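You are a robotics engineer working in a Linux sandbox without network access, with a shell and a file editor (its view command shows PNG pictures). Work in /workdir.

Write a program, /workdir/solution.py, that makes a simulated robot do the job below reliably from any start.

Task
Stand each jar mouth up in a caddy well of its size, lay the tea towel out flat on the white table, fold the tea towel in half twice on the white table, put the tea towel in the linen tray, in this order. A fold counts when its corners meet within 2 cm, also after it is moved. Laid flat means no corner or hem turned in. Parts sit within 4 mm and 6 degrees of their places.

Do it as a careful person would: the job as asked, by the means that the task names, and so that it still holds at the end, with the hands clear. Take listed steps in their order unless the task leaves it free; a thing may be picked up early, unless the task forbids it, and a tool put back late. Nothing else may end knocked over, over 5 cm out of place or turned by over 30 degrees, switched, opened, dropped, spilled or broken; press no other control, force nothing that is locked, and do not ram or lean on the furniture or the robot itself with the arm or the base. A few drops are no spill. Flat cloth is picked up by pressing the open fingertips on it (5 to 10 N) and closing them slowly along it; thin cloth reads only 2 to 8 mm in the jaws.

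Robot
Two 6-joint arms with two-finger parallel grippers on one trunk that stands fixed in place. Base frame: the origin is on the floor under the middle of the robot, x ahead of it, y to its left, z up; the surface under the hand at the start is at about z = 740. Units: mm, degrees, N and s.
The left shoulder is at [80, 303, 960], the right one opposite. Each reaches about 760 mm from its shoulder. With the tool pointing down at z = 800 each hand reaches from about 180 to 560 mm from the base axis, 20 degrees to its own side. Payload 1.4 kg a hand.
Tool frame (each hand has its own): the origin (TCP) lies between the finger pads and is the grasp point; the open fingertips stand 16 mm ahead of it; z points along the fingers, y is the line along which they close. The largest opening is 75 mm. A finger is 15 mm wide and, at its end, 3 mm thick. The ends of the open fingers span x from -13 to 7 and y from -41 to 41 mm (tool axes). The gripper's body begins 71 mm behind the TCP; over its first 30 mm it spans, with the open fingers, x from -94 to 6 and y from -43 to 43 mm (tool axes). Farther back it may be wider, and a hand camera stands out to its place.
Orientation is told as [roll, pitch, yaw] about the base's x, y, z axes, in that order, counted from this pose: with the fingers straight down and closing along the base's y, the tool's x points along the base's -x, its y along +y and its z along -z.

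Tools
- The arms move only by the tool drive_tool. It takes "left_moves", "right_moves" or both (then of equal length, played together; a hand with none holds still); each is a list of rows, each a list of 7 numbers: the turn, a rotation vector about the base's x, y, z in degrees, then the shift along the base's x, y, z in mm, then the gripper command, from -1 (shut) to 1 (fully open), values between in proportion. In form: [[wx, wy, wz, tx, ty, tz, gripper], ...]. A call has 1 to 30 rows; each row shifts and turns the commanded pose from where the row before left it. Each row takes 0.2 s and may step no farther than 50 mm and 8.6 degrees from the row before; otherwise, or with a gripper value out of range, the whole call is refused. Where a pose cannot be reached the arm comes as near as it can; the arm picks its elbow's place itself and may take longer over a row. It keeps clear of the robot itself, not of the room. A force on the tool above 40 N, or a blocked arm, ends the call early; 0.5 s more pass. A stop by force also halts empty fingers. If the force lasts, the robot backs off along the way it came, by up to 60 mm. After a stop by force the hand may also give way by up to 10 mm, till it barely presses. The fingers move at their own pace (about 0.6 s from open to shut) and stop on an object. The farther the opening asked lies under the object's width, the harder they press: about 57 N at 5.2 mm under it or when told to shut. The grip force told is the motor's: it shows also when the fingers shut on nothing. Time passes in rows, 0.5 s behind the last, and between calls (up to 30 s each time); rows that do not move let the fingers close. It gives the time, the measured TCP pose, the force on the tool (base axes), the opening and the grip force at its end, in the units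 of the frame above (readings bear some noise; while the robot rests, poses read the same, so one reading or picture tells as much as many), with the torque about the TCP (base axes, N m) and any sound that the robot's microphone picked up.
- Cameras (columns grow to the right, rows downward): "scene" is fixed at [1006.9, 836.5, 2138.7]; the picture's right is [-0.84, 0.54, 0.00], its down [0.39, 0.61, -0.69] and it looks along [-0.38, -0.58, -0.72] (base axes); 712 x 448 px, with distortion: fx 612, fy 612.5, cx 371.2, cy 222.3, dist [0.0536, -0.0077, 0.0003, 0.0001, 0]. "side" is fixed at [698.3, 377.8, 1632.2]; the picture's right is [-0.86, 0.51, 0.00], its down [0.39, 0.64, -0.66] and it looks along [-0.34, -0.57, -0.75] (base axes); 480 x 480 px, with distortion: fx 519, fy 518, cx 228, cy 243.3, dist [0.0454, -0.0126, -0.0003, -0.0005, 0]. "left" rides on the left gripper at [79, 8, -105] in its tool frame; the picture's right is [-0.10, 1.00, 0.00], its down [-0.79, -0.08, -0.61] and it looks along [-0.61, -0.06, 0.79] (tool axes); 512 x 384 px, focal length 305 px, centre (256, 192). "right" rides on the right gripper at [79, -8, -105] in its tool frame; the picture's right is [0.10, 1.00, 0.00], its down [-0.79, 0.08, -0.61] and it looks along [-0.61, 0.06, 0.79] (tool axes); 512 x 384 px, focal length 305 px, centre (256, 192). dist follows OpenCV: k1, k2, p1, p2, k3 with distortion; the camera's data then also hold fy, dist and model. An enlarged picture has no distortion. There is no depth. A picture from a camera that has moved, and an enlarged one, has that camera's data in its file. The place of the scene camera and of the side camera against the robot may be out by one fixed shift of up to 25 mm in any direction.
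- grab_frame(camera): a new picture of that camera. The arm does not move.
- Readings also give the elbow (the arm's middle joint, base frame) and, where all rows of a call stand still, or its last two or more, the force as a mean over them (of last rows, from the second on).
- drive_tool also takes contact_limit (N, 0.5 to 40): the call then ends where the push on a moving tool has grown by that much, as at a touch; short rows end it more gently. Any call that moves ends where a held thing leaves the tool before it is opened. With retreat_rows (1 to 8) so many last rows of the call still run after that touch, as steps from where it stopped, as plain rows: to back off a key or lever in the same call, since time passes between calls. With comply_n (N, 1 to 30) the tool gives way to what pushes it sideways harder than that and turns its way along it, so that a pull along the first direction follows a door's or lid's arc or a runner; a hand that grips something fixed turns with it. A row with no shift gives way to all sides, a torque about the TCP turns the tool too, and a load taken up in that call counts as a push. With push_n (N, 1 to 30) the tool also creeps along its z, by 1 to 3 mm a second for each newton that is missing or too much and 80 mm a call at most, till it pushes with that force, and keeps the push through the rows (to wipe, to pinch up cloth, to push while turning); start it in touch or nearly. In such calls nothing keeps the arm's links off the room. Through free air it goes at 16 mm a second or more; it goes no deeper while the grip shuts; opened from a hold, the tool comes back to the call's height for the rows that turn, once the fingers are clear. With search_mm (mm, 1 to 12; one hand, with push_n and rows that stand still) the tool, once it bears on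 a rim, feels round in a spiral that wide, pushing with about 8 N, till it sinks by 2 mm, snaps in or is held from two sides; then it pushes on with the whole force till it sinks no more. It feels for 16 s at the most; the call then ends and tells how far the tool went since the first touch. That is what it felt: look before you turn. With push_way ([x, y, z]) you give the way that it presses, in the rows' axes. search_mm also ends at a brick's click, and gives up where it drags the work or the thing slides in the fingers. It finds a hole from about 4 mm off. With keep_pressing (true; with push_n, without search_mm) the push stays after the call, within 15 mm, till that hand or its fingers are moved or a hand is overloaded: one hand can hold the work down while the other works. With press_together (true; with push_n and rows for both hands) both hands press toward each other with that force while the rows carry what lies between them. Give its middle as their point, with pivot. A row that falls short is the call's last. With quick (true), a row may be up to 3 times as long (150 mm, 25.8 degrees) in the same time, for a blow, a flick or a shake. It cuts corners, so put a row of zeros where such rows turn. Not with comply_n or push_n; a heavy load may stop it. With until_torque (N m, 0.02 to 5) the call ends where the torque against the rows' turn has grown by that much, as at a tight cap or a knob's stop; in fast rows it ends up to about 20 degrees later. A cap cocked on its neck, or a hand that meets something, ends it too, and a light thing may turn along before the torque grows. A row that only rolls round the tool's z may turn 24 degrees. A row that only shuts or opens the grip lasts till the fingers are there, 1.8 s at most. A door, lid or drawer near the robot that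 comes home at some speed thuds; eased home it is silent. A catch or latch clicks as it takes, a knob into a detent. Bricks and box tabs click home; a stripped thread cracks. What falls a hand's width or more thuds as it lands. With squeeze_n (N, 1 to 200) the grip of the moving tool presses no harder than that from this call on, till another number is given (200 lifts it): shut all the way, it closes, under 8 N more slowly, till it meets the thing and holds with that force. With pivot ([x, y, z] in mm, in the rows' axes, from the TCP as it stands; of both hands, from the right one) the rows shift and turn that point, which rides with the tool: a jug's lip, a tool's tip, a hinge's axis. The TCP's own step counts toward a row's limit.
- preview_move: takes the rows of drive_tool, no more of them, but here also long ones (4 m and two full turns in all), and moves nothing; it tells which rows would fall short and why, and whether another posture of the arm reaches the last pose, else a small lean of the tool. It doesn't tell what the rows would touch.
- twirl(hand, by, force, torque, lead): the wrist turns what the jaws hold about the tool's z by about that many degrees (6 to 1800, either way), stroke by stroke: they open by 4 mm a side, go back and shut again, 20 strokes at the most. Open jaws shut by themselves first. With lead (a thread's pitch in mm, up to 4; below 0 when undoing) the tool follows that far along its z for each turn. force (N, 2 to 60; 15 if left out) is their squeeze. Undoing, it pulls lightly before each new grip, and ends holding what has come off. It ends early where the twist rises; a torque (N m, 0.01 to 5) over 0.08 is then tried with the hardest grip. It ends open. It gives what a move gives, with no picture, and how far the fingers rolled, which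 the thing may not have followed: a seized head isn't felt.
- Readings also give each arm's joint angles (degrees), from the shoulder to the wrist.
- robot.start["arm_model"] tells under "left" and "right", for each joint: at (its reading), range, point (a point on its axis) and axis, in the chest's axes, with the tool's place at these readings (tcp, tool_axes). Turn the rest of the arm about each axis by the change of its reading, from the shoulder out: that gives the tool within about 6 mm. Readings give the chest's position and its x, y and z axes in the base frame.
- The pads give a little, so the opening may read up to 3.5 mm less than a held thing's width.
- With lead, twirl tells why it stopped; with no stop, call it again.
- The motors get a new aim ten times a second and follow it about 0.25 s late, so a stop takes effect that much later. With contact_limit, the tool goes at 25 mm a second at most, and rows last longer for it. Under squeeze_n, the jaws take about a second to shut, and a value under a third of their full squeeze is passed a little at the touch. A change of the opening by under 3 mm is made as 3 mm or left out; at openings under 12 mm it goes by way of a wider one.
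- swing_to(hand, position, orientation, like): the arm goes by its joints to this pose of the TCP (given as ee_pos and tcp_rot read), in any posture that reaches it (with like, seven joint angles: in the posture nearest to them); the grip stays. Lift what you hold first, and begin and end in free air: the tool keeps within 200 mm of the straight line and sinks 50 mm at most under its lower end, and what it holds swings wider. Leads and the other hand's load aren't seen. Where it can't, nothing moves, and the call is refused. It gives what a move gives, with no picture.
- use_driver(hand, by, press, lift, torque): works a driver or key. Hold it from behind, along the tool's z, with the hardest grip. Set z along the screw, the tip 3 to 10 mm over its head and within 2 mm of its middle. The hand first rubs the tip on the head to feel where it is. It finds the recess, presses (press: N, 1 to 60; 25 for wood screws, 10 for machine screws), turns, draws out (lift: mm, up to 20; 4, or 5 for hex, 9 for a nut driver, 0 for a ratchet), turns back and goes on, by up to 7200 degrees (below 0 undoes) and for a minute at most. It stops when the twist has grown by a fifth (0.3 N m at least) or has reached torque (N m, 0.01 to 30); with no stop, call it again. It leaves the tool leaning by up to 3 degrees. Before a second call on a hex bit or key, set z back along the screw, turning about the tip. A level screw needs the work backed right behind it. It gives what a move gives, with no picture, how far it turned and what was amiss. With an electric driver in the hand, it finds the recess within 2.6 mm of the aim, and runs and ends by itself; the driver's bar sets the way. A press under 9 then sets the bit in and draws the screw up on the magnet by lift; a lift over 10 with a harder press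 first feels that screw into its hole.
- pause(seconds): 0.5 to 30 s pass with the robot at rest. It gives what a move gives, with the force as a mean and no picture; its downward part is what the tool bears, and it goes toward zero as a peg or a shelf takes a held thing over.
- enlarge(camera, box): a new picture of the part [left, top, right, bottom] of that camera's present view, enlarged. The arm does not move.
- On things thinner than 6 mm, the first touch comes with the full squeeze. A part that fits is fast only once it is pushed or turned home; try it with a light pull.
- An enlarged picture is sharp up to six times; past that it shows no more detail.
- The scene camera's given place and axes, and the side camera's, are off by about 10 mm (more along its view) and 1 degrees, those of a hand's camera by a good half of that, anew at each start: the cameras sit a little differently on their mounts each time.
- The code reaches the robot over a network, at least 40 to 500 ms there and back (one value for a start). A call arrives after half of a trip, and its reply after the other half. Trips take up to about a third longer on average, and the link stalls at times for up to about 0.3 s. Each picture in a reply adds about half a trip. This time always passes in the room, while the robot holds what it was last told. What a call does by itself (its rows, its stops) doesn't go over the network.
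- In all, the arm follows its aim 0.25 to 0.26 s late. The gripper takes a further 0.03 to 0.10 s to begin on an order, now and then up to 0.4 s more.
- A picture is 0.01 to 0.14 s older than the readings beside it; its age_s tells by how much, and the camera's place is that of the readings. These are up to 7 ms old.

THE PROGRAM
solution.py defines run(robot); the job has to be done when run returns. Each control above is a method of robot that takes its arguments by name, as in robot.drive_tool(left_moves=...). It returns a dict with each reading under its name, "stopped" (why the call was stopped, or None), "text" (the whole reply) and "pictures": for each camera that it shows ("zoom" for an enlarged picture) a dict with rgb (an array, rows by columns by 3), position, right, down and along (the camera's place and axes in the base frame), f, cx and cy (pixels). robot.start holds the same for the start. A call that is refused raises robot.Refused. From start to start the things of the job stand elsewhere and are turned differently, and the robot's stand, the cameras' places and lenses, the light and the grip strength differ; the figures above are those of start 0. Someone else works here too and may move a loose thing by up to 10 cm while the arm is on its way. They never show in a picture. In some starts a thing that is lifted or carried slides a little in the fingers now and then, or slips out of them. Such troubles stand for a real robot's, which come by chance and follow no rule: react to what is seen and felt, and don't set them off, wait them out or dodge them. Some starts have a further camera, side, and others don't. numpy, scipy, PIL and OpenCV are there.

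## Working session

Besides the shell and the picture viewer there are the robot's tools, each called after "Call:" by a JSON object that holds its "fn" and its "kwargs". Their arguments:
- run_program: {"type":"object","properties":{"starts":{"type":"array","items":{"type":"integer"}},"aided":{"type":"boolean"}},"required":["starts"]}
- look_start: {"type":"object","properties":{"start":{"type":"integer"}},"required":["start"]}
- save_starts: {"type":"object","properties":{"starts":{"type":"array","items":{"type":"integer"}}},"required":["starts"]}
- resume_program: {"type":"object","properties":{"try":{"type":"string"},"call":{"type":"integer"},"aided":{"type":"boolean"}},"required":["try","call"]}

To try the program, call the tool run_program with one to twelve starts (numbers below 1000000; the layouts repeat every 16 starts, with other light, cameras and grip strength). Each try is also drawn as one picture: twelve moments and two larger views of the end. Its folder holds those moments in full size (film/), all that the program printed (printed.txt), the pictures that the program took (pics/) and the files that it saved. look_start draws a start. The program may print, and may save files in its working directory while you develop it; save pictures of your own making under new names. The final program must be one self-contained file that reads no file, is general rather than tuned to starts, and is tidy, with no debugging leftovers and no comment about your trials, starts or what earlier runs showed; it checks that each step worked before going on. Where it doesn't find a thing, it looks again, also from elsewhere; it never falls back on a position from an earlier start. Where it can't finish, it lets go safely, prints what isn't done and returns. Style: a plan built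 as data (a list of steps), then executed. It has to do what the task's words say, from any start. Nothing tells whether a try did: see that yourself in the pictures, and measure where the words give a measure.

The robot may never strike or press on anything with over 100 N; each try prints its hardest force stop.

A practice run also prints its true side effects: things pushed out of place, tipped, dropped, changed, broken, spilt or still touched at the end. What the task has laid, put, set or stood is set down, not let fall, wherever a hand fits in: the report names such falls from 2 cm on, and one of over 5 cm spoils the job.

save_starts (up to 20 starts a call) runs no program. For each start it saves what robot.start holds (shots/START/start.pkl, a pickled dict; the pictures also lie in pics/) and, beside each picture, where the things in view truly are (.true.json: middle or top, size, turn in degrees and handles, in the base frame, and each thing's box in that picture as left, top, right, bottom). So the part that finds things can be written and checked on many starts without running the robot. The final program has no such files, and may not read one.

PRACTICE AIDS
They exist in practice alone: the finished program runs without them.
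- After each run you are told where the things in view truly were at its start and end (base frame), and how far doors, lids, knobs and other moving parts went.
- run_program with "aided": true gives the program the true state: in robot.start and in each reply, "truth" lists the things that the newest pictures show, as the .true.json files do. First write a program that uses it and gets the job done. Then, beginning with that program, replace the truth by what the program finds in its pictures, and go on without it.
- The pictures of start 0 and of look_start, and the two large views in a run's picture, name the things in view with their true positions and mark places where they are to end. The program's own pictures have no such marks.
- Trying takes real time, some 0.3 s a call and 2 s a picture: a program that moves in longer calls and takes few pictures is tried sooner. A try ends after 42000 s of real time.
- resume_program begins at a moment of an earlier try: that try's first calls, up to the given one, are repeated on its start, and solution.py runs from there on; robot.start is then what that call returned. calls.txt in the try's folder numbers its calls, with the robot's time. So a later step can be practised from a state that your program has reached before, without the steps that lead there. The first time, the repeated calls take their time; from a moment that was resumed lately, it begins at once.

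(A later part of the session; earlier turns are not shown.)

```bash
cd /workdir; cat src/80_plan.py dev/x_full.py; cat dev/t90.py; python3 dev/t90.py 092 076 2>&1 | head -150
```

```text
# ---------------------------------------------------------------------------------------- the plan

@dataclass
class Step:
    """A part of the job. If it fails and has tries left, the work goes on `back` steps before it."""
    aim: str
    action: Callable
    tries: int = 1
    back: int = 0


def make_plan(station):
    towel = TowelWork(station)
    return [
        Step("find the things on the table", partial(survey, station), tries=3),
        Step("stand the jars in the caddy", partial(stand_jars, station)),
        Step("lay the tea towel out flat", towel.spread, tries=2),
        Step("fold the tea towel in half", towel.halve, tries=4, back=1),
        Step("fold the tea towel in half again", towel.quarter, tries=3, back=2),
        Step("put the tea towel in the linen tray", towel.stow, tries=3, back=3),
        Step("take the hands clear", station.park, tries=2),
    ]


def run(robot):
    station = Station(robot)
    plan, done = make_plan(station), 0
    while done < len(plan):
        step = plan[done]
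        try:
            step.action()
            done += 1
        except (Trouble, ValueError, IndexError, cv2.error) as trouble:
            step.tries -= 1
            with suppress(Trouble):
                station.let_go()
                station.park()
            if not step.tries:
                print(f"Not done: {'; '.join(step.aim for step in plan[done:-1] or plan[-1:])} ({trouble}).")
                return
            done -= step.back
TIME_CAP=4500
class Enough(Exception): pass
def instrument(robot,st):
    if robot.truth: trace_jars(robot,st)
    watch_work(st,'folds')
    old=TowelWork.haul
    def haul(self,choices):
        if time.time()-SPY.t0>TIME_CAP: raise Enough()
        return old(self,choices)
    TowelWork.haul=haul
    trace('better_places',lambda r,*a:[(round(c),m[:2].round(),round(bearing(ax[:,0])/DEG)) for c,m,ax in r] or ...)
    trace('has_moved',lambda r,*a:r or ...,Towel)
    trace('align',lambda r,w,*a:round(w.offset),TowelWork)
def experiment(robot):
    plain=make_plan
    def traced_plan(st):
        instrument(robot,st); plan=plain(st)
        for k,step in enumerate(plan):
            def action(f=step.action,step=step,k=k):
                say('STEP',step.aim)
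                try: f()
                except Trouble as e: say('STEP FAILED',e); raise
                except Enough: raise
                except Exception: print(traceback.format_exc()); raise
                save(st,'step%d'%k)
            step.action=action
        return plan
    globals()['make_plan']=traced_plan
    try: real_run(robot)
    except Enough: say('ENOUGH')
# table of spread hauls: grips against true corners, outcome
import re,glob,sys,numpy as np,pickle
sys.path.insert(0,'/workdir/dev')
def rows(runs):
  for run in runs:
    for d in sorted(glob.glob(f'/workdir/runs/{run}_*')):
        last=None; haul=None; step=''
        for l in open(d+'/out.txt'):
            l=l.replace('array(','').replace('np.float64(','')
            if 'STEP' in l and 'FAILED' not in l: step=l
            m=re.search(r"see_towel \('(t\d+)', 'area (\S+) seen \S+ rag (\d+)'.*'true', (\[.*?\]), (\[.*?\])\), 'err', (\[.*?\])\), (\S+?)\)",l)
            if m:
                cur=dict(tag=m[1],area=float(m[2]),rag=int(m[3]),gaps=eval(m[4]),z=np.array(eval(m[5])),err=np.array(eval(m[6])),open=float(m[7]),run=d.split('/')[-1])
                if haul and last and 'done' in haul: yield last,haul,cur
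                last,haul=cur,None
            m=re.search(r"HAUL Haul (\w+) c(\S+) gap\S+ turn(\S+) (.*)",l)
            if m and 'lay the' in step:
                P=np.array([[float(x) for x in re.findall(r'-?\d+',s)] for s in re.split(r'[lr] ',m[4])[1:]])
                haul=dict(kind=m[1],cost=float(m[2]),turn=float(m[3]),start=P[:,:2],end=P[:,2:])
            if haul and ' done ' in l: haul['done']=np.array(eval(re.search(r'done (\[\[.*?\]\])',l)[1]))
            if haul and '] pinch ' in l and '[[' in l:
                m=re.findall(r'\[\[-?\d+, -?\d+, -?\d+\](?:, \[-?\d+, -?\d+, -?\d+\]){3}\]',l)
                if m: haul['pinched']=np.array(eval(m[0]))
if __name__=='__main__':
  R=[]
  for a,h,b in rows(sys.argv[1:]):
    if len(h['start'])<2 or 'pinched' not in h: continue
    d=np.linalg.norm(h['pinched'][None,:,:2]-h['start'][:,None],axis=2); k=d.argmin(1); dd=d.min(1)
    e=h['end']; line=e[0]-e[1]; way=np.array([-line[1],line[0]]); way*=np.sign(way@(e.mean(0)-h['done'][:,:2].mean(0))); ang=np.degrees(np.arctan2(way[1],way[0]))
    if (k[0]-k[1])%2==1 and dd.max()<48:
        R.append((abs(ang)>90,k.sum()==3,'%s %s %s held c%d c%d d%s way %4.0f turn %4.0f endx %3.0f o %.2f>%.2f err %s > %s z %s'%(a['run'][1:].replace('_start','.'),a['tag'],h['kind'][:3],*k,dd.round().astype(int),ang,h['turn'],e[:,0].mean(),a['open'],b['open'],a['err'].astype(int) if a['open']>.88 else '',b['err'].astype(int) if b['open']>.88 else '',b['z'].astype(int) if b['open']>.88 else '')))
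  for r in sorted(R,key=lambda r:r[:2]):
    if 'COR' in r[2]: print('T' if r[0] else 'A','short' if r[1] else 'long',re.sub(r' +',' ',r[2]).replace('[ ','['))
A long 92.65 t398 COR held c1 c0 d[24 19] way 0 turn -3 endx 661 o 0.72>0.91 err > [2 52 45 36] z [1 2 1 1]
A long 92.65 t475 COR held c1 c0 d[13 34] way 0 turn 1 endx 661 o 0.87>0.78 err > z 
A long 92.65 t498 COR held c1 c0 d[22 26] way 0 turn 1 endx 661 o 0.78>0.78 err > z 
A long 92.65 t567 COR held c1 c0 d[26 21] way 0 turn 2 endx 661 o 0.80>0.80 err > z 
A long 92.65 t589 COR held c1 c0 d[20 17] way 0 turn 0 endx 661 o 0.80>0.71 err > z 
A long 92.65 t611 COR held c1 c0 d[17 19] way 0 turn 0 endx 661 o 0.71>0.74 err > z 
A long 92.65 t633 COR held c1 c0 d[12 20] way 0 turn 2 endx 661 o 0.74>0.74 err > z 
A long 92.66 t327 COR held c2 c3 d[23 32] way 20 turn -50 endx 581 o 0.66>0.39 err > z 
A long 92.66 t443 COR held c3 c2 d[23 32] way -20 turn 63 endx 582 o 0.65>0.97 err > [8 1 12 16] z [1 1 1 18]
A long 92.66 t467 COR held c3 c2 d[12 25] way 20 turn 42 endx 581 o 0.97>0.92 err [8 1 12 16] > [7 69 22 12] z [1 1 5 18]
A long 92.67 t337 COR held c2 c3 d[33 29] way 0 turn 2 endx 662 o 0.63>0.73 err > z 
A long 92.67 t359 COR held c2 c3 d[34 25] way 0 turn 0 endx 662 o 0.73>0.71 err > z 
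A long 92.67 t381 COR held c2 c3 d[30 37] way 0 turn -2 endx 662 o 0.71>0.68 err > z 
A long 92.67 t426 COR held c2 c3 d[11 16] way 0 turn -5 endx 662 o 0.62>0.81 err > z 
A long 92.67 t448 COR held c2 c3 d[22 21] way 0 turn 3 endx 662 o 0.81>0.68 err > z 
A long 92.67 t496 COR held c2 c3 d[17 17] way 0 turn -0 endx 662 o 0.65>0.81 err > z 
A long 92.67 t518 COR held c2 c3 d[26 23] way 0 turn 1 endx 662 o 0.81>0.76 err > z 
A long 92.67 t717 COR held c0 c1 d[21 19] way 10 turn -3 endx 600 o 0.95>0.99 err [4 35 3 9] > [9 29 2 5] z [1 1 1 4]
A long 92.69 t278 COR held c2 c3 d[13 46] way -20 turn -7 endx 587 o 0.98>1.00 err [8 3 2 62] > [8 3 3 13] z [13 1 7 1]
A long 92.69 t683 COR held c1 c0 d[10 16] way -20 turn -8 endx 587 o 0.84>0.99 err > [4 11 2 19] z [1 16 1 16]
A long 92.71 t600 COR held c2 c3 d[16 41] way 0 turn -15 endx 627 o 0.67>0.89 err > [16 1 1 55] z [7 7 12 47]
A long 92.71 t622 COR held c2 c3 d[9 48] way 0 turn -3 endx 627 o 0.89>0.80 err [16 1 1 55] > z 
A long 92.75 t574 COR held c3 c2 d[39 29] way -50 turn 4 endx 556 o 0.54>0.76 err > z 
A long 92.79 t341 COR held c2 c3 d[23 12] way 0 turn -24 endx 608 o 0.83>0.76 err > z 
A long 92.79 t466 COR held c2 c3 d[15 18] way -20 turn -11 endx 561 o 0.70>0.99 err > [4 3 6 14] z [12 6 6 6]
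A long 92.79 t489 COR held c2 c3 d[11 6] way -20 turn 1 endx 561 o 0.99>0.99 err [4 3 6 14] > [6 1 9 9] z [11 6 10 10]
A long 76.35 t514 COR held c2 c3 d[15 43] way 0 turn -1 endx 681 o 0.83>0.82 err > z 
A long 76.35 t562 COR held c2 c3 d[18 26] way 0 turn 3 endx 681 o 0.64>0.82 err > z 
A long 76.35 t610 COR held c2 c3 d[17 46] way 0 turn 11 endx 681 o 0.71>0.76 err > z 
A long 76.35 t659 COR held c2 c3 d[17 29] way 0 turn -9 endx 681 o 0.75>0.68 err > z 
A long 76.36 t465 COR held c2 c3 d[17 42] way 0 turn -1 endx 678 o 0.85>0.79 err > z 
A long 76.36 t604 COR held c2 c3 d[21 37] way 0 turn -3 endx 678 o 0.80>0.78 err > z 
A long 76.36 t657 COR held c2 c3 d[8 13] way -10 turn -4 endx 638 o 0.65>0.90 err > [11 7 10 19] z [13 1 1 1]
A long 76.36 t717 COR held c2 c3 d[11 46] way 0 turn -7 endx 678 o 0.87>0.89 err > [19 8 13 49] z [2 15 1 1]
A long 76.37 t212 COR held c2 c3 d[16 33] way 0 turn -43 endx 654 o 0.59>0.83 err > z 
A long 76.37 t273 COR held c2 c3 d[5 18] way -10 turn -15 endx 592 o 0.79>0.97 err > [7 36 11 12] z [9 1 5 1]
A long 76.37 t319 COR held c2 c3 d[10 20] way -10 turn -2 endx 592 o 0.88>0.99 err > [9 12 5 20] z [11 1 6 1]
A long 76.37 t369 COR held c2 c3 d[9 17] way -10 turn -2 endx 592 o 0.83>0.99 err > [1 10 0 5] z [10 4 2 1]
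A long 76.39 t697 COR held c1 c0 d[31 13] way 0 turn -7 endx 668 o 0.78>0.81 err > z 
A long 76.39 t757 COR held c1 c0 d[24 23] way 0 turn 1 endx 668 o 0.73>0.78 err > z 
A long 76.39 t811 COR held c1 c0 d[13 15] way 0 turn 4 endx 668 o 0.67>0.81 err > z 
A long 76.40 t308 COR held c2 c3 d[5 36] way 10 turn 0 endx 606 o 0.97>0.97 err [9 3 3 39] > [5 11 4 15] z [5 12 7 1]
A long 76.40 t358 COR held c2 c3 d[4 36] way 10 turn -4 endx 606 o 0.96>0.99 err [15 6 8 35] > [4 8 6 11] z [4 11 8 24]
A long 76.40 t463 COR held c2 c3 d[16 17] way 10 turn 2 endx 606 o 1.00>0.98 err [7 8 7 29] > [7 9 4 26] z [2 15 4 1]
A long 76.40 t522 COR held c2 c3 d[18 13] way 10 turn -3 endx 606 o 0.92>0.98 err [38 15 7 27] > [9 7 3 18] z [3 17 7 1]
A long 76.40 t1009 COR held c1 c0 d[44 20] way 0 turn 24 endx 667 o 0.67>0.94 err > [4 61 7 5] z [1 12 6 6]
A long 76.40 t1055 COR held c1 c0 d[17 17] way 0 turn -9 endx 667 o 0.96>0.85 err [4 61 7 8] > z 
A long 76.47 t206 COR held c2 c3 d[9 20] way 0 turn -29 endx 628 o 0.46>0.84 err > z 
A long 76.47 t257 COR held c2 c3 d[12 4] way -10 turn -2 endx 587 o 0.90>0.99 err [11 12 5 37] > [2 12 13 8] z [1 1 1 4]
A long 76.47 t1053 COR held c1 c0 d[32 20] way 0 turn 2 endx 628 o 0.74>0.87 err > z 
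A long 76.47 t1106 COR held c1 c0 d[13 19] way -10 turn 2 endx 587 o 0.95>0.97 err [2 26 8 27] > [2 29 12 8] z [1 3 1 1]
A long 76.47 t1159 COR held c1 c0 d[11 16] way -10 turn -5 endx 587 o 0.88>0.94 err > [3 35 4 10] z [3 1 1 8]
A long 76.47 t1206 COR held c1 c0 d[4 18] way -10 turn -0 endx 587 o 0.85>0.98 err > [7 20 8 13] z [2 10 1 11]
A long 76.47 t1264 COR held c1 c0 d[11 21] way -10 turn -2 endx 587 o 0.87>0.98 err > [4 15 6 6] z [2 11 1 1]
A short 92.68 t403 COR held c1 c2 d[11 15] way 0 turn -10 endx 659 o 0.71>0.97 err > [7 14 4 49] z [5 29 4 2]
A short 92.68 t460 COR held c1 c2 d[11 11] way 0 turn -1 endx 659 o 0.79>0.97 err > [6 11 5 44] z [4 14 5 13]
A short 92.68 t513 COR held c1 c2 d[14 12] way 0 turn -6 endx 659 o 0.78>0.97 err > [1 9 4 49] z [1 1 4 5]
A short 92.68 t537 COR held c1 c2 d[10 13] way 0 turn 4 endx 659 o 0.97>0.98 err [1 9 4 49] > [4 19 6 44] z [1 1 14 5]
A short 92.68 t595 COR held c1 c2 d[19 11] way 0 turn -11 endx 659 o 0.68>0.96 err > [3 14 6 40] z [1 2 4 7]
A short 92.68 t619 COR held c1 c2 d[17 27] way 0 turn 2 endx 659 o 0.96>0.98 err [3 14 6 40] > [2 17 9 46] z [1 1 1 6]
A short 92.68 t694 COR held c1 c2 d[22 17] way 0 turn -4 endx 659 o 0.74>0.98 err > [4 22 2 48] z [1 1 4 1]
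A short 92.68 t746 COR held c1 c2 d[11 22] way 0 turn 2 endx 659 o 0.80>0.98 err > [11 18 4 45] z [1 1 4 1]
A short 92.68 t771 COR held c1 c2 d[10 19] way 0 turn 2 endx 659 o 0.98>0.99 err [11 18 4 45] > [5 20 5 49] z [1 1 1 1]
A short 92.69 t344 COR held c3 c0 d[13 14] way 0 turn 2 endx 636 o 0.96>0.98 err [5 12 3 2] > [8 2 4 4] z [16 1 2 3]
A short 92.69 t412 COR held c3 c0 d[10 22] way 0 turn -8 endx 636 o 0.89>0.95 err [7 16 13 8] > [10 14 10 6] z [19 1 1 1]
A short 92.69 t456 COR held c3 c0 d[10 18] way 0 turn 0 endx 636 o 0.77>1.00 err > [5 10 5 6] z [6 1 1 1]
A short 92.70 t235 COR held c0 c3 d[8 17] way 0 turn -10 endx 628 o 0.78>0.85 err > z 
A short 92.70 t279 COR held c0 c3 d[18 18] way 0 turn 3 endx 628 o 0.92>1.00 err [1 4 29 8] > [3 4 3 5] z [8 1 8 4]
A short 92.75 t239 COR held c3 c0 d[10 32] way -10 turn 3 endx 659 o 0.90>0.98 err [30 18 12 6] > [4 6 4 13] z [1 4 14 1]
A short 92.75 t315 COR held c3 c0 d[9 18] way -10 turn 2 endx 659 o 0.90>0.99 err [5 29 13 12] > [6 4 1 16] z [2 6 1 1]
A short 92.79 t200 COR held c1 c2 d[46 22] way 0 turn 43 endx 608 o 0.40>0.72 err > z 
A short 92.79 t294 COR held c1 c2 d[28 38] way 0 turn 11 endx 608 o 0.74>0.77 err > z 
A short 92.79 t549 COR held c3 c0 d[13 9] way 0 turn -3 endx 608 o 0.95>0.99 err [7 1 8 4] > [4 4 7 13] z [9 7 9 11]
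A short 92.79 t584 COR held c3 c0 d[11 11] way 0 turn -4 endx 608 o 0.99>0.97 err [4 4 7 13] > [3 5 6 11] z [10 7 9 9]
A short 92.79 t651 COR held c3 c0 d[11 17] way 0 turn -16 endx 608 o 0.84>0.96 err > [5 3 3 14] z [10 6 7 4]
A short 92.79 t673 COR held c3 c0 d[14 17] way 0 turn 4 endx 608 o 0.96>0.99 err [5 3 3 14] > [6 3 3 15] z [9 9 8 3]
A short 92.79 t853 COR held c3 c0 d[22 34] way 0 turn -2 endx 608 o 0.69>0.93 err > [7 10 1 26] z [1 1 3 1]
A short 76.38 t292 COR held c0 c3 d[17 15] way 0 turn -16 endx 669 o 0.84>0.99 err > [1 10 3 1] z [2 11 1 1]
A short 76.38 t351 COR held c0 c3 d[23 29] way 0 turn 1 endx 669 o 0.87>0.99 err > [11 9 3 7] z [1 1 1 1]
A short 76.39 t459 COR held c3 c0 d[10 31] way 0 turn -2 endx 668 o 0.99>0.97 err [6 2 5 24] > [8 4 6 13] z [13 1 8 1]
A short 76.39 t516 COR held c3 c0 d[10 27] way 0 turn -4 endx 668 o 0.87>1.00 err > [10 8 5 9] z [1 1 9 1]
A short 76.40 t568 COR held c1 c2 d[21 16] way 0 turn 4 endx 667 o 0.97>0.98 err [10 15 3 17] > [7 7 11 22] z [2 15 7 1]
A short 76.40 t630 COR held c1 c2 d[21 22] way 0 turn 11 endx 667 o 0.78>0.94 err > [1 14 11 77] z [6 27 8 1]
A short 76.40 t680 COR held c1 c2 d[37 13] way 0 turn 10 endx 667 o 0.68>0.97 err > [6 7 5 28] z [8 8 2 1]
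A short 76.43 t226 COR held c0 c3 d[12 45] way -20 turn 37 endx 690 o 0.39>0.66 err > z 
A short 76.47 t304 COR held c3 c0 d[12 17] way 0 turn -20 endx 628 o 0.82>0.96 err > [12 5 5 8] z [4 1 1 6]
A short 76.47 t630 COR held c0 c3 d[10 18] way 0 turn -10 endx 628 o 0.83>0.92 err > [25 13 4 13] z [1 12 9 8]
A short 76.47 t681 COR held c0 c3 d[35 24] way 0 turn 3 endx 628 o 0.94>0.93 err [17 11 2 22] > [5 12 4 25] z [1 11 2 1]
A short 76.47 t740 COR held c0 c3 d[33 19] way 0 turn 4 endx 628 o 0.88>0.94 err > [10 14 4 16] z [1 10 3 6]
T long 92.65 t315 COR held c3 c2 d[30 37] way 180 turn 83 endx 289 o 0.73>0.57 err > z 
T long 92.66 t522 COR held c1 c0 d[33 23] way 180 turn -2 endx 257 o 0.68>0.58 err > z 
T long 92.66 t568 COR held c1 c0 d[14 21] way 180 turn 2 endx 257 o 0.54>0.55 err > z 
T long 92.66 t595 COR held c1 c0 d[22 22] way 180 turn -6 endx 257 o 0.55>0.58 err > z 
T long 92.66 t619 COR held c1 c0 d[19 10] way 180 turn 3 endx 257 o 0.58>0.55 err > z 
T long 92.66 t642 COR held c1 c0 d[7 19] way 180 turn 2 endx 257 o 0.55>0.53 err > z 
T long 92.66 t782 COR held c1 c0 d[44 32] way 180 turn -19 endx 257 o 0.54>0.73 err > z 
T long 92.67 t227 COR held c0 c1 d[41 15] way -170 turn 278 endx 330 o 0.78>0.88 err > z 
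T long 92.67 t403 COR held c0 c1 d[45 37] way 180 turn 1 endx 290 o 0.68>0.62 err > z 
T long 92.67 t470 COR held c0 c1 d[25 31] way 180 turn 0 endx 290 o 0.68>0.65 err > z 
T long 92.67 t540 COR held c0 c1 d[28 29] way 180 turn 4 endx 290 o 0.76>0.67 err > z 
T long 92.67 t566 COR held c0 c1 d[30 19] way 180 turn -1 endx 290 o 0.67>0.57 err > z 
T long 92.67 t694 COR held c2 c3 d[28 10] way -170 turn 20 endx 330 o 0.75>0.95 err > [4 35 3 9] z [1 1 1 25]
T long 92.68 t227 COR held c0 c1 d[15 23] way 180 turn -29 endx 287 o 0.51>0.69 err > z 
T long 92.68 t250 COR held c0 c1 d[21 43] way 180 turn 2 endx 287 o 0.69>0.58 err > z 
T long 92.68 t274 COR held c0 c1 d[20 25] way 180 turn -6 endx 287 o 0.58>0.56 err > z 
T long 92.69 t254 COR held c0 c1 d[10 32] way 170 turn -50 endx 284 o 0.58>0.98 err > [8 3 2 62] z [17 1 1 1]
T long 92.69 t627 COR held c3 c2 d[13 9] way 170 turn -29 endx 284 o 0.69>0.97 err > [4 12 9 13] z [1 16 1 16]
T long 92.69 t649 COR held c3 c2 d[12 17] way 170 turn 1 endx 284 o 0.97>0.84 err [4 12 9 13] > z 
T long 92.72 t285 COR held c3 c2 d[20 5] way 160 turn 35 endx 300 o 0.44>0.54 err > z 
T long 92.75 t496 COR held c1 c0 d[40 17] way 160 turn 4 endx 320 o 0.49>0.57 err > z 
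T long 92.75 t595 COR held c1 c0 d[29 33] way 160 turn 27 endx 320 o 0.76>0.56 err > z 
T long 92.79 t318 COR held c0 c1 d[23 13] way -160 turn -56 endx 283 o 0.77>0.83 err > z 
T long 92.79 t366 COR held c0 c1 d[14 7] way 180 turn -2 endx 255 o 0.76>0.64 err > z 
T long 76.35 t585 COR held c0 c1 d[36 14] way 180 turn 1 endx 288 o 0.82>0.71 err > z 
T long 76.35 t637 COR held c0 c1 d[26 9] way 180 turn -4 endx 288 o 0.76>0.75 err > z 
T long 76.36 t228 COR held c0 c1 d[11 3] way 180 turn -29 endx 306 o 0.58>0.98 err > [7 4 2 5] z [10 3 1 1]
T long 76.36 t488 COR held c0 c1 d[29 16] way 180 turn -3 endx 286 o 0.79>0.76 err > z 
T long 76.36 t631 COR held c0 c1 d[14 17] way 180 turn 1 endx 286 o 0.78>0.65 err > z 
T long 76.36 t688 COR held c0 c1 d[18 5] way 180 turn 22 endx 306 o 0.90>0.87 err [11 7 10 19] > z 
T long 76.36 t745 COR held c0 c1 d[25 18] way 180 turn 3 endx 306 o 0.89>0.82 err [19 8 13 49] > z 
T long 76.36 t1051 COR held c0 c1 d[35 39] way 180 turn -61 endx 286 o 0.51>0.72 err > z 
T long 76.37 t295 COR held c0 c1 d[23 11] way 170 turn 1 endx 282 o 0.97>0.88 err [7 36 11 12] > z 
T long 76.37 t342 COR held c0 c1 d[25 26] way 170 turn 1 endx 282 o 0.99>0.83 err [9 12 5 20] > z 
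T long 76.39 t383 COR held c0 c1 d[15 45] way 180 turn -36 endx 256 o 0.53>0.64 err > z 
T long 76.39 t726 COR held c3 c2 d[11 33] way 180 turn -3 endx 256 o 0.81>0.73 err > z 
T long 76.39 t779 COR held c3 c2 d[12 19] way 180 turn 1 endx 256 o 0.78>0.67 err > z 
T long 76.39 t842 COR held c3 c2 d[16 22] way 180 turn 2 endx 256 o 0.81>0.78 err > z 
T long 76.40 t286 COR held c0 c1 d[15 8] way -170 turn -37 endx 296 o 0.61>0.97 err > [9 3 3 39] z [1 11 1 1]
T long 76.40 t331 COR held c0 c1 d[22 18] way -170 turn 1 endx 296 o 0.97>0.96 err [5 11 4 15] > [15 6 8 35] z [1 11 4 4]
T long 76.40 t387 COR held c0 c1 d[21 9] way -170 turn -0 endx 296 o 0.99>0.97 err [4 8 6 11] > [10 10 5 56] z [2 16 1 1]
T long 76.40 t441 COR held c0 c1 d[22 13] way -170 turn 10 endx 296 o 0.89>1.00 err [5 11 34 25] > [7 8 7 29] z [3 16 1 1]
T long 76.40 t492 COR held c0 c1 d[20 14] way -170 turn -1 endx 296 o 0.98>0.92 err [7 9 4 26] > [38 15 7 27] z [1 19 1 1]
T long 76.40 t986 COR held c3 c2 d[13 23] way -170 turn -26 endx 296 o 0.46>0.67 err > z 
T long 76.40 t1031 COR held c3 c2 d[9 10] way -170 turn 9 endx 296 o 0.94>0.96 err [4 61 7 5] > [4 61 7 8] z [1 6 3 6]
T long 76.40 t1077 COR held c3 c2 d[9 17] way -170 turn 6 endx 296 o 0.85>0.97 err > [6 50 11 10] z [1 10 2 2]
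T long 76.47 t228 COR held c0 c1 d[19 9] way 170 turn -8 endx 257 o 0.84>0.90 err > [11 12 5 37] z [1 1 1 1]
T long 76.47 t1029 COR held c3 c2 d[17 4] way 180 turn 3 endx 216 o 0.83>0.74 err > z 
T long 76.47 t1076 COR held c3 c2 d[26 12] way 170 turn -8 endx 257 o 0.87>0.95 err > [2 26 8 27] z [3 13 1 1]
T long 76.47 t1132 COR held c3 c2 d[10 18] way 170 turn -3 endx 257 o 0.97>0.88 err [2 29 12 8] > z 
T long 76.47 t1183 COR held c3 c2 d[14 11] way 170 turn -5 endx 257 o 0.94>0.85 err [3 35 4 10] > z 
T long 76.47 t1234 COR held c3 c2 d[16 12] way 170 turn -4 endx 257 o 0.98>0.87 err [7 20 8 13] > z 
T short 92.65 t290 COR held c2 c1 d[11 24] way 180 turn -2 endx 289 o 0.49>0.73 err > z 
T short 92.66 t272 COR held c3 c0 d[29 13] way 180 turn 53 endx 257 o 0.56>0.78 err > z 
T short 92.66 t304 COR held c3 c0 d[16 26] way 180 turn -3 endx 257 o 0.78>0.66 err > z 
T short 92.66 t395 COR held c0 c3 d[33 9] way 180 turn 42 endx 257 o 0.51>0.71 err > z 
T short 92.66 t418 COR held c0 c3 d[27 24] way 180 turn 1 endx 257 o 0.71>0.65 err > z 
T short 92.67 t202 COR held c3 c0 d[20 5] way 180 turn 33 endx 290 o 0.40>0.78 err > z 
T short 92.68 t379 COR held c3 c0 d[24 16] way 180 turn 3 endx 287 o 0.90>0.71 err [15 58 5 45] > z 
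T short 92.68 t427 COR held c3 c0 d[27 8] way 180 turn 6 endx 287 o 0.97>0.79 err [7 14 4 49] > z 
T short 92.68 t486 COR held c3 c0 d[20 15] way 180 turn 5 endx 287 o 0.97>0.78 err [6 11 5 44] > z 
```

```bash
cd /workdir; cat dev/kit3.py dev/kit6.py; cat dev/sum.py; cat build.py
```

```text
def towel_truth(st,robot):
    t=robot.known['tea towel']; f=truth_map(st,robot)
    return np.array([f(c) for c in t['own_corners']])
def draw_towel(st,tw,name,true=None,haul=None):
    g=Grid(tw.middle,280,1.25); im=np.dstack([g.merge(tw.views,CLOTH_Z,lambda c:c[...,k]) for k in (2,1,0)])
    im=np.ascontiguousarray(np.clip(im*1.1,0,255).astype(np.uint8)); P=lambda p:tuple(g.to_cells(p).round().astype(int).tolist())
    for p in tw.outline: cv2.circle(im,P(p),0,(0,255,255),1)
    for a,b,al in [(h.start,h.end,h.alignment) for h in tw.hems()]:
        cv2.line(im,P(a),P(b),(0,200,0) if al>.4 else (0,0,255),1); cv2.putText(im,'%.0f %.2f'%(norm(b-a),al),P((a+b)/2-left_of(unit(b-a))*25-[40,0,0]),0,.45,(0,0,0),1)
    if true is not None:
        for k,c in enumerate(true): cv2.circle(im,P(c),3,(255,0,255),-1); cv2.putText(im,'%d:%.0f'%(k,c[2]-740),P(c),0,.45,(255,0,255),1)
    if haul:
        for p in haul.pulls.values(): u=heading(p.outward[0])*p.kind.opening/2; s=p.track[0]+p.kind.lead*heading(p.outward[0]); cv2.line(im,P(s-u),P(s+u),(0,100,255),3); cv2.line(im,P(p.track[0]),P(p.track[-1]),(0,100,255),1)
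    cv2.putText(im,name[:-4],(3,14),0,.5,(0,0,220),1); cv2.imwrite(name,im)
def kind_name(k): return next((n for n,v in globals().items() if isinstance(v,Pinch) and (v.opening,v.lead,v.drop,v.force)==(k.opening,k.lead,k.drop,k.force)),'?').replace('_PINCH','')
def show_haul(h):
    return '%s %s c%.1f gap%.0f turn%.0f '%(type(h).__name__,kind_name(h.pulls[h.arms[0]].kind),h.cost,min(h.mutual_gap,999),h.turn/DEG)+' '.join('%s %s>%s'%(p.arm.name[0],p.track[0,:2].astype(int),p.track[-1,:2].astype(int)) for p in h.pulls.values())
def restore(robot,path):
    import types
    m=types.ModuleType('sol'); sys.modules['sol']=m; m.__dict__.update({k:v for k,v in globals().items() if isinstance(v,type)})
    st,known=pickle.load(open(path,'rb')); st.rig.robot=robot; robot.known={**known,**robot.known}; return st
def take_over(robot,path):
    st=restore(robot,path)
    for a in st.arms: a.take(robot.start); a.opening=a.width; st.rig.resync(a)
    return st
FILM=[]; CORNERS=[]
def film(st,around,cams,label='',name='film1.png',cols=5):
    for c in cams:
        v=st.look(st.cameras[c.strip('!')]) if c.endswith('!') else st.look(st.cameras[c],around) if c in st.cameras else None
        im=np.zeros((234,312,3),np.uint8)
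        if v:
            x=v.rgb[0:255,86:426] if c.endswith('!') else v.rgb; k=min(312/x.shape[1],234/x.shape[0]); x=cv2.resize(x,None,fx=k,fy=k,interpolation=cv2.INTER_AREA)[:234,:312]; im[:x.shape[0],:x.shape[1]]=x[...,::-1]
        cv2.putText(im,f'{label} {c}',(3,14),0,.5,(0,0,220),1); FILM.append(im)
    r=FILM+[0*FILM[0]]*(-len(FILM)%cols); cv2.imwrite(name,np.vstack([np.hstack(r[i:i+cols]) for i in range(0,len(r),cols)]))
def local(c,way): return ((c-c.mean(0))@np.array([way,left_of(way),UP]).T).round().astype(int).tolist()
def gaps(c):
    d=norm(c[:,None]-c); return [int(round(d[i,j])) for i,j in ((0,1),(3,2),(0,3),(1,2),(0,2),(1,3))]
def state(st):
    if not SPY.truth: return ()
    c=towel_truth(st,SPY); return (c-[0,0,740]).round().astype(int).tolist(),gaps(c)
def grips(h): return [(a.name[0],a.width,round(a.grip_force)) for a in h.arms]
def variant():
    n=int(open('/tmp/variant').read()); open('/tmp/variant','w').write(str(n+1)); say('VARIANT',n); return n
def watch_work(st,filming=True):
    """logging around the real code"""
    def seen(tw,*a,**k):
        tw.tag='t%03d'%SPY.n; c=towel_truth(st,SPY) if SPY.truth else None; draw_towel(st,tw,tw.tag+'.png',c); st.last_towel=tw
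        r=tw.tag,'area %.2f seen %.2f rag %.0f'%(tw.area/TOWEL_AREA,tw.share_seen,tw.raggedness),'sides',side_lengths(tw.corners).round()
        if SPY.truth: r+=('true',gaps(c),(c[:,2]-740).round(),'err',norm(tw.corners[:,None,:2]-c[:,:2]).min(0).round(),SPY.known['tea towel'].get('lies_open'))
        save(st,tw.tag)
        return r
    trace('see_towel',seen)
    def sighted(s,h,arm):
        mark=h.pulls[arm].mark; t=''
        if not mark: return ...
        if SPY.truth: c=towel_truth(st,SPY); t=((c[np.argsort(norm(c-mark.corner))[:2]]-mark.corner)@mark.hems.T).round().tolist()
        return arm.name,(mark.hems@s).round(1),'true corners',t
    trace('sight',sighted,Haul)
    def shot(h,label,cams):
        if filming and not isinstance(h,(Slide,Nudge)) and (filming!='folds' or h.pulls[h.arms[0]].kind.strictness>3): film(st,surroundings(at_height(np.mean([p.track[-1] for p in h.pulls.values()],0),TABLE_Z),190),cams,label)
    miss=lambda h,arms,k:[(a.tip-a.tip_at(h.posture(a,k))).round().astype(int).tolist() for a in arms]
    trace('pinch',lambda r,h,arms:(shot(h,'shut',[arms[0].name+'!']),miss(h,arms,1),grips(h),*state(st))[1:],Haul)
    trace('clamp',lambda r,h,*a:(grips(h),*state(st)),Haul)
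    trace('gather',lambda r,h,arms,k:...,Haul)
    trace('carry',lambda r,h:(miss(h,h.arms,-2),grips(h),*state(st)),Haul)
    def wrap_run(C):
        old=C.run
        def run(h,towel):
            say('HAUL',show_haul(h))
            if getattr(towel,'tag',0) and C is not Hooking: draw_towel(st,towel,towel.tag+'.png',towel_truth(st,SPY) if SPY.truth else None,h)
            try: old(h,towel)
            except Trouble as e: say('haul TROUBLE',e); raise
            shot(h,'free',[h.arms[0].name+'!'] if C is Hooking else ['scene'])
            if SPY.truth:
                way=unit(at_height(h.pulls[h.arms[-1]].sweep,0.)+1e-6); c=towel_truth(st,SPY); say('done',*state(st),grips(h) if C is Hooking else '',('local',local(c,way)) if np.ptp(c,axis=0).max()<80 else '')
        C.run=run
    for C in (Haul,Slide,Nudge,Towing,Hooking,Doubling): wrap_run(C)
    def drawn(K,top,label):
        p,H=K.patch.corner,K.patch.hems; Z=1.5; N=int(101*Z); v=K.view
        im=np.ascontiguousarray(sample(v.rgb,v.project(p+square(np.arange(N)/Z-30)@H),0)[...,::-1]); P=lambda q:tuple(((K.patch.own(q)+30)*Z).round().astype(int).tolist())
        M=np.zeros((N,N),np.uint8); q=((K.patch.own(K.points)+30)*Z).round().astype(int).clip(0,N-1); M[q[:,1],q[:,0]]=1
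        cv2.drawContours(im,cv2.findContours(M,cv2.RETR_EXTERNAL,cv2.CHAIN_APPROX_NONE)[0],-1,(0,255,255),1)
        for h in top.hems: cv2.line(im,P(top.corner),P(top.corner+25*h),(0,0,255),1)
        t=''
        if SPY.truth:
            c=towel_truth(st,SPY); near=[k for k in np.argsort(c[:,2]) if norm(c[k]-p)<70]
            for k in near: cv2.circle(im,P(c[k]),2,(255,0,255),-1)
            t=' '.join('c%d%s'%(k,K.patch.own(c[k]).round().astype(int).tolist()) for k in near)
        cv2.putText(im,'%d %s'%(SPY.n,label),(2,11),0,.4,(0,0,220),1); CORNERS.append(im)
        r=CORNERS+[0*im]*(-len(CORNERS)%10); cv2.imwrite('corners.png',np.vstack([np.hstack(r[i:i+10]) for i in range(0,len(r),10)]))
        return '%s at %s top %s true %s'%(label,p[:2].round(),K.patch.own(top.corner).round(),t)
    trace('single_layer',lambda r,K:drawn(K,r[0],'f%.1f'%r[1]),Corner)
    gen=Corner.ledges; Corner.ledges=lambda K:list(gen(K))
    trace('ledges',lambda r,K:drawn(K,r[0].top,'%.0f@%d %.0f@%d'%(r[0].width,r[0].place,r[1].width,r[1].place)),Corner)
    trace('send',lambda r,*a,**k:r and r[:150] or ...,Rig)
import sys,re,glob
for d in sorted(glob.glob('/workdir/runs/%s*'%sys.argv[1])):
    if len(sys.argv)>2 and d.split('start')[-1] not in sys.argv[2:]: continue
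    print('==',d.split('/')[-1]); line=''
    for l in open(d+'/out.txt'):
        l=l.replace('array(','').replace('.,',',').replace('.])',']').replace("'",''); l=re.sub(r'[ ,]+',' ',l).replace('[ ','[').strip()
        m=re.match(r'\[(\d+) \d+s r(\d+) c(\d+)\] (.*)',l)
        if not m: continue
        n,r,c,t=m.groups()
        if t.startswith('STEP'): print(line); line=''; print('  ',t[:60],'r'+r,end='')
        elif t.startswith('HAUL') and 'Hooking' not in t: line+=' > '+' '.join(t.split()[2:4])
        elif t.startswith('haul TROUBLE'): line+=' !!'+t[13:45]
        elif t.startswith('VETO'): line+=' VETO'
        elif t.startswith('see_towel'):
            a=re.search(r'\((t\d+) area (\S+) seen \S+ rag (\d+) sides (\[.*?\]) true (\[.*?\]) (\[.*?\]) err (\[.*?\]) (\S+)\)',t)
            if a:
                print(line); g=a.groups(); line=f'    {g[0]} a{g[1]} r{g[2]} o{g[7]}'+(f' err{g[6]} z{g[5]}' if float(g[7])>.88 else f' gaps{g[4]}' if min(map(int,g[4][1:-1].split()))<45 and int(g[2])<45 else '')
        elif t.startswith(('END','ENOUGH')): print(line); line=''; print('  ',t[:6],'r'+r,'c'+c)
import glob,sys
s=''.join(open(f).read() for f in sorted(glob.glob('/workdir/src/*.py'))).rstrip()+'\n'
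open('/workdir/dev/sol.py','w').write(s)
if len(sys.argv)>1:
    s+='\n\n'+''.join(open('/workdir/dev/'+f+'.py').read() for f in ('harness','jr','kit3','kit6'))+open('/workdir/dev/'+sys.argv[1]).read()
open('/workdir/solution.py','w').write(s)
compile(s,'solution.py','exec'); print(len(s.split('\n')),'lines')
```

```bash
cd /workdir; grep -n "STEP" runs/092_start70/out.txt runs/092_start69/out.txt | cut -c1-140; awk '/STEP fold the tea towel in half again/{f=1} f' runs/092_start70/out.txt | cut -c1-330 | head -70
```

```text
runs/092_start70/out.txt:1:[0 0s r0 c1] STEP find the things on the table
runs/092_start70/out.txt:3:[48 100s r112 c11] STEP stand the jars in the caddy
runs/092_start70/out.txt:26:[169 311s r375 c15] STEP lay the tea towel out flat
runs/092_start70/out.txt:67:[319 720s r1293 c67] STEP fold the tea towel in half
runs/092_start70/out.txt:80:[354 814s r1474 c78] STEP fold the tea towel in half again
runs/092_start70/out.txt:111:[454 1049s r2094 c101] STEP put the tea towel in the linen tray
runs/092_start70/out.txt:160:[600 1370s r2631 c123] STEP take the hands clear
runs/092_start69/out.txt:1:[0 0s r0 c0] STEP find the things on the table
runs/092_start69/out.txt:3:[48 109s r115 c11] STEP stand the jars in the caddy
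runs/092_start69/out.txt:36:[222 431s r493 c25] STEP lay the tea towel out flat
runs/092_start69/out.txt:116:[489 1225s r2001 c134] STEP fold the tea towel in half
runs/092_start69/out.txt:129:[524 1325s r2178 c146] STEP fold the tea towel in half again
runs/092_start69/out.txt:149:[597 1514s r2605 c167] STEP FAILED the corners of the folded tea towel do not meet
runs/092_start69/out.txt:150:[601 1525s r2612 c167] STEP lay the tea towel out flat
runs/092_start69/out.txt:202:[792 2100s r3757 c234] STEP fold the tea towel in half
runs/092_start69/out.txt:234:[879 2329s r4141 c261] STEP fold the tea towel in half again
[354 814s r1474 c78] STEP fold the tea towel in half again
[354 814s r1480 c83] better_places [(14, array([512.,  48.]), 90), (14, array([470.,  86.]), 100)]
[354 814s r1483 c86] HAUL Slide RESTING_TOUCH c4.7 gap30 turn95 l [541  77]>[428 112] r [405 -71]>[595 -17]
[363 850s r1555 c87] done [[643, -71, 1], [649, -71, 2], [361, -22, 20], [384, 14, 1]] [6, 46, 273, 293, 288, 279]  
[369 861s r1565 c88] SAVED t369 after call 369
[369 861s r1565 c88] see_towel ('t369', 'area 0.45 seen 1.00 rag 15', 'sides', array([290., 173., 317., 184.]), 'true', [6, 46, 273, 293, 288, 279], array([ 1.,  2., 20.,  1.]), 'err', array([ 9., 10.,  5., 40.]), 0.47)
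[369 861s r1572 c95] HAUL Doubling HOOK c18.9 gap47 turn8 r [504 -11]>[566 -75] l [504  97]>[548  49]
[372 877s r1584 c96] sight ('right', array([13.,  8.]), 'true corners', [[15.0, -0.0], [33.0, 38.0]])
[372 877s r1584 c96] HAUL Hooking HOOK c7.7 gap22 turn59 r [409 -80]>[504 -11] l [367  29]>[367  13]
[377 884s r1591 c96] sight ('left', array([ 8., -4.]), 'true corners', [[15.0, -0.0], [33.0, 38.0]])
[388 909s r1663 c96] pinch ([[15, 13, 13]], [('r', 46.3, 0), ('l', 3.2, 13)], [[648, -70, 1], [655, -70, 1], [373, 10, 23], [396, 6, 6]], [7, 29, 264, 295, 288, 270])
[399 932s r1748 c96] clamp ([('r', 2.5, 60), ('l', 3.1, 13)], [[649, -69, 1], [635, -72, 1], [373, 7, 60], [383, 0, 34]], [14, 29, 277, 281, 293, 265])
[403 941s r1780 c96] done [[649, -69, 1], [635, -72, 1], [355, -35, 16], [374, -21, 1]] [14, 28, 280, 283, 297, 267] [('r', 2.5, 60), ('l', 63.5, 0)] 
[405 945s r1796 c96] sight ('left', array([-8., 14.]), 'true corners', [[11.0, -14.0], [27.0, 3.0]])
[417 966s r1890 c97] pinch ([[10, -1, 17]], [('r', 2.5, 60), ('l', 1.8, 60)], [[663, -45, 1], [651, -46, 2], [356, -25, 10], [376, -13, 1]], [12, 26, 288, 296, 308, 276])
[421 980s r1964 c97] carry ([[1, 4, 4], [-3, -4, 0]], [('r', 2.5, 60), ('l', 1.8, 60)], [[457, -141, 4], [479, -144, 2], [477, -130, 16], [484, -109, 4]], [21, 25, 42, 20, 25, 36])
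[426 993s r2018 c97] done [[460, -145, 5], [482, -146, 2], [477, -132, 16], [481, -109, 4]] [22, 26, 42, 20, 24, 37]  ('local', [[-19, -4, -2], [0, -15, -5], [2, 0, 9], [17, 19, -3]])
[432 1002s r2028 c98] SAVED t432 after call 432
[432 1002s r2028 c98] see_towel ('t432', 'area 0.23 seen 1.00 rag 19', 'sides', array([186., 163., 179., 144.]), 'true', [22, 26, 42, 20, 24, 37], array([ 5.,  2., 16.,  4.]), 'err', array([ 8., 15., 20., 42.]), 0.27)
[435 1014s r2035 c98] ledges 18@12 8@12 at [ 457. -149.] top [18. -1.] true c1[24, -8] c3[39, 25] c0[4, 2] c2[25, 6]
[435 1014s r2036 c98] HAUL Nudge NUDGE c0.3 gap999 turn0 r [ 474 -128]>[ 474 -128]
[439 1018s r2041 c99] sight ('right', array([ 3., -0.]), 'true corners', [[5.0, -7.0], [7.0, 7.0]])
[443 1026s r2066 c99] resync 
[444 1028s r2072 c99] resync 
[444 1028s r2072 c99] send TROUBLE something slipped from the fingers
[445 1030s r2078 c99] done [[459, -144, 4], [480, -146, 1], [469, -137, 13], [475, -113, 4]] [21, 26, 35, 19, 16, 34]  ('local', [[-13, 2, -2], [-4, -12, -4], [3, 0, 8], [14, 11, -2]])
[451 1039s r2088 c100] SAVED t451 after call 451
[451 1039s r2088 c100] see_towel ('t451', 'area 0.23 seen 1.00 rag 14', 'sides', array([182., 156., 183., 148.]), 'true', [21, 26, 35, 19, 16, 34], array([ 4.,  1., 13.,  4.]), 'err', array([ 6., 15.,  9., 33.]), 0.27)
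[454 1049s r2094 c101] ledges 10@12 8@16 at [ 454. -151.] top [10.  1.] true c1[26, -5] c0[7, 5] c3[34, 29] c2[20, 8]
[454 1049s r2094 c101] align 9
[454 1049s r2094 c101] SAVED step4 after call 454
[454 1049s r2094 c101] STEP put the tea towel in the linen tray
[458 1059s r2103 c102] better_places [(9, array([375., -77.]), -80), (9, array([373., -17.]), -80)]
[458 1059s r2104 c103] HAUL Slide WIDE_TOUCH c6.2 gap999 turn-117 l [499 -32]>[373 -16]
[467 1088s r2195 c104] done [[272, -10, 2], [274, -31, 1], [280, 8, 5], [307, -20, 4]] [21, 39, 36, 40, 20, 35]  ('local', [[-5, 8, -1], [-17, -5, -2], [12, 14, 2], [10, -17, 1]])
[477 1105s r2213 c105] SAVED t477 after call 477
[477 1105s r2213 c105] see_towel ('t477', 'area 0.23 seen 1.00 rag 24', 'sides', array([160., 190., 131., 203.]), 'true', [21, 39, 36, 40, 20, 35], array([2., 1., 5., 4.]), 'err', array([11., 28., 22., 46.]), 0.26)
[477 1105s r2214 c106] better_places [(4, array([390.,  84.]), -90), (4, array([392.,  24.]), -90)]
[477 1105s r2215 c107] HAUL Slide WIDE_TOUCH c1.0 gap999 turn-48 l [394 -19]>[392  23]
[485 1131s r2262 c108] done [[312, 111, 2], [298, 95, 1], [331, 117, 5], [328, 79, 4]] [21, 38, 35, 40, 20, 35]  ('local', [[2, 9, -1], [-16, 8, -2], [19, 2, 2], [-5, -19, 1]])
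[495 1144s r2275 c109] SAVED t495 after call 495
[495 1144s r2275 c109] see_towel ('t495', 'area 0.24 seen 1.00 rag 13', 'sides', array([195., 141., 184., 164.]), 'true', [21, 38, 35, 40, 20, 35], array([2., 1., 5., 4.]), 'err', array([ 9., 30., 12., 37.]), 0.26)
[495 1144s r2275 c110] HAUL Towing SCOOP c7.0 gap999 turn17 r [366 -67]>[ 399 -464]
[504 1172s r2313 c111] clamp ([('r', 3.2, 58)], [[311, 112, 2], [297, 97, 2], [315, 101, 9], [326, 75, 4]], [21, 28, 40, 20, 14, 36])
[510 1187s r2367 c111] done [[301, -327, 7], [294, -347, 6], [305, -349, 14], [325, -369, 8]] [22, 29, 48, 14, 23, 38]  ('local', [[-21, -4, -2], [-1, -12, -3], [1, -1, 5], [22, 18, -1]])
[520 1204s r2382 c113] SAVED t520 after call 520
[520 1204s r2382 c113] see_towel ('t520', 'area 0.24 seen 1.00 rag 18', 'sides', array([153., 196., 145., 198.]), 'true', [22, 29, 48, 14, 23, 38], array([ 7.,  6., 14.,  8.]), 'err', array([12., 10., 12., 41.]), 0.27)
[524 1217s r2389 c113] ledges 20@12 8@12 at [ 295. -330.] top [19.  9.] true c1[17, -3] c0[-2, 6] c3[42, 26] c2[20, 8]
[524 1217s r2390 c113] HAUL Nudge NUDGE c4.5 gap999 turn0 r [ 317 -352]>[ 317 -352]
[528 1222s r2396 c114] sight ('right', array([ 2., -3.]), 'true corners', [[0.0, -1.0], [-2.0, -12.0]])
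[532 1230s r2420 c114] resync 
[533 1232s r2425 c114] resync 
[533 1232s r2425 c114] send TROUBLE something slipped from the fingers
[534 1234s r2431 c114] done [[302, -325, 7], [293, -344, 6], [304, -343, 14], [324, -365, 8]] [21, 31, 46, 14, 19, 38]  ('local', [[8, 13, -2], [-9, 8, -3], [3, 2, 5], [-2, -23, -1]])
[541 1246s r2441 c115] SAVED t541 after call 541
[541 1246s r2441 c115] see_towel ('t541', 'area 0.23 seen 1.00 rag 18', 'sides', array([147., 191., 146., 201.]), 'true', [21, 31, 46, 14, 19, 38], array([ 7.,  6., 14.,  8.]), 'err', array([11., 11., 12., 43.]), 0.27)
[545 1258s r2449 c115] ledges 18@16 7@12 at [ 289. -331.] top [17.  9.] true c1[13, 3] c0[-6, 13] c3[35, 33] c2[12, 14]
[545 1258s r2449 c116] HAUL Nudge NUDGE c3.8 gap999 turn0 r [ 315 -354]>[ 315 -354]
[549 1263s r2456 c117] sight ('right', array([-2.,  2.]), 'true corners', [[-5.0, 5.0], [-4.0, -6.0]])
[553 1272s r2482 c117] done [[302, -321, 7], [293, -340, 7], [304, -338, 14], [324, -362, 8]] [21, 33, 47, 13, 18, 39]  ('local', [[8, 13, -2], [-9, 8, -2], [3, 3, 5], [-2, -23, -1]])
[560 1284s r2492 c118] SAVED t560 after call 560
[560 1284s r2492 c118] see_towel ('t560', 'area 0.24 seen 1.00 rag 19', 'sides', array([154., 195., 144., 199.]), 'true', [21, 33, 47, 13, 18, 39], array([ 7.,  7., 14.,  8.]), 'err', array([11., 11., 10., 42.]), 0.27)
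[564 1296s r2500 c118] ledges 14@12 7@12 at [ 295. -326.] top [14.  8.] true c0[-4, 7] c1[15, -3] c3[38, 27] c2[13, 8]
[564 1296s r2500 c118] HAUL Nudge NUDGE c6.5 gap999 turn0 r [ 316 -349]>[ 316 -349]
[568 1301s r2506 c119] sight ('right', array([2., 0.]), 'true corners', [[-1.0, -0.0], [1.0, -11.0]])
[572 1310s r2530 c119] done [[302, -320, 7], [293, -339, 6], [303, -335, 15], [323, -361, 8]] [21, 34, 47, 15, 17, 38]  ('local', [[8, 13, -2], [-9, 7, -3], [5, 3, 6], [-3, -23, -1]])
[578 1320s r2539 c120] SAVED t578 after call 578
[578 1320s r2539 c120] see_towel ('t578', 'area 0.24 seen 1.00 rag 17', 'sides', array([150., 193., 148., 201.]), 'true', [21, 34, 47, 15, 17, 38], array([ 7.,  6., 15.,  8.]), 'err', array([10., 12., 10., 43.]), 0.28)
[581 1332s r2547 c120] ledges 12@12 7@12 at [ 283. -326.] top [11. 18.] true c1[14, 9] c0[-5, 19] c3[37, 39] c2[10, 20]
[581 1332s r2547 c121] HAUL Nudge NUDGE c6.6 gap999 turn0 r [ 313 -349]>[ 313 -349]
```

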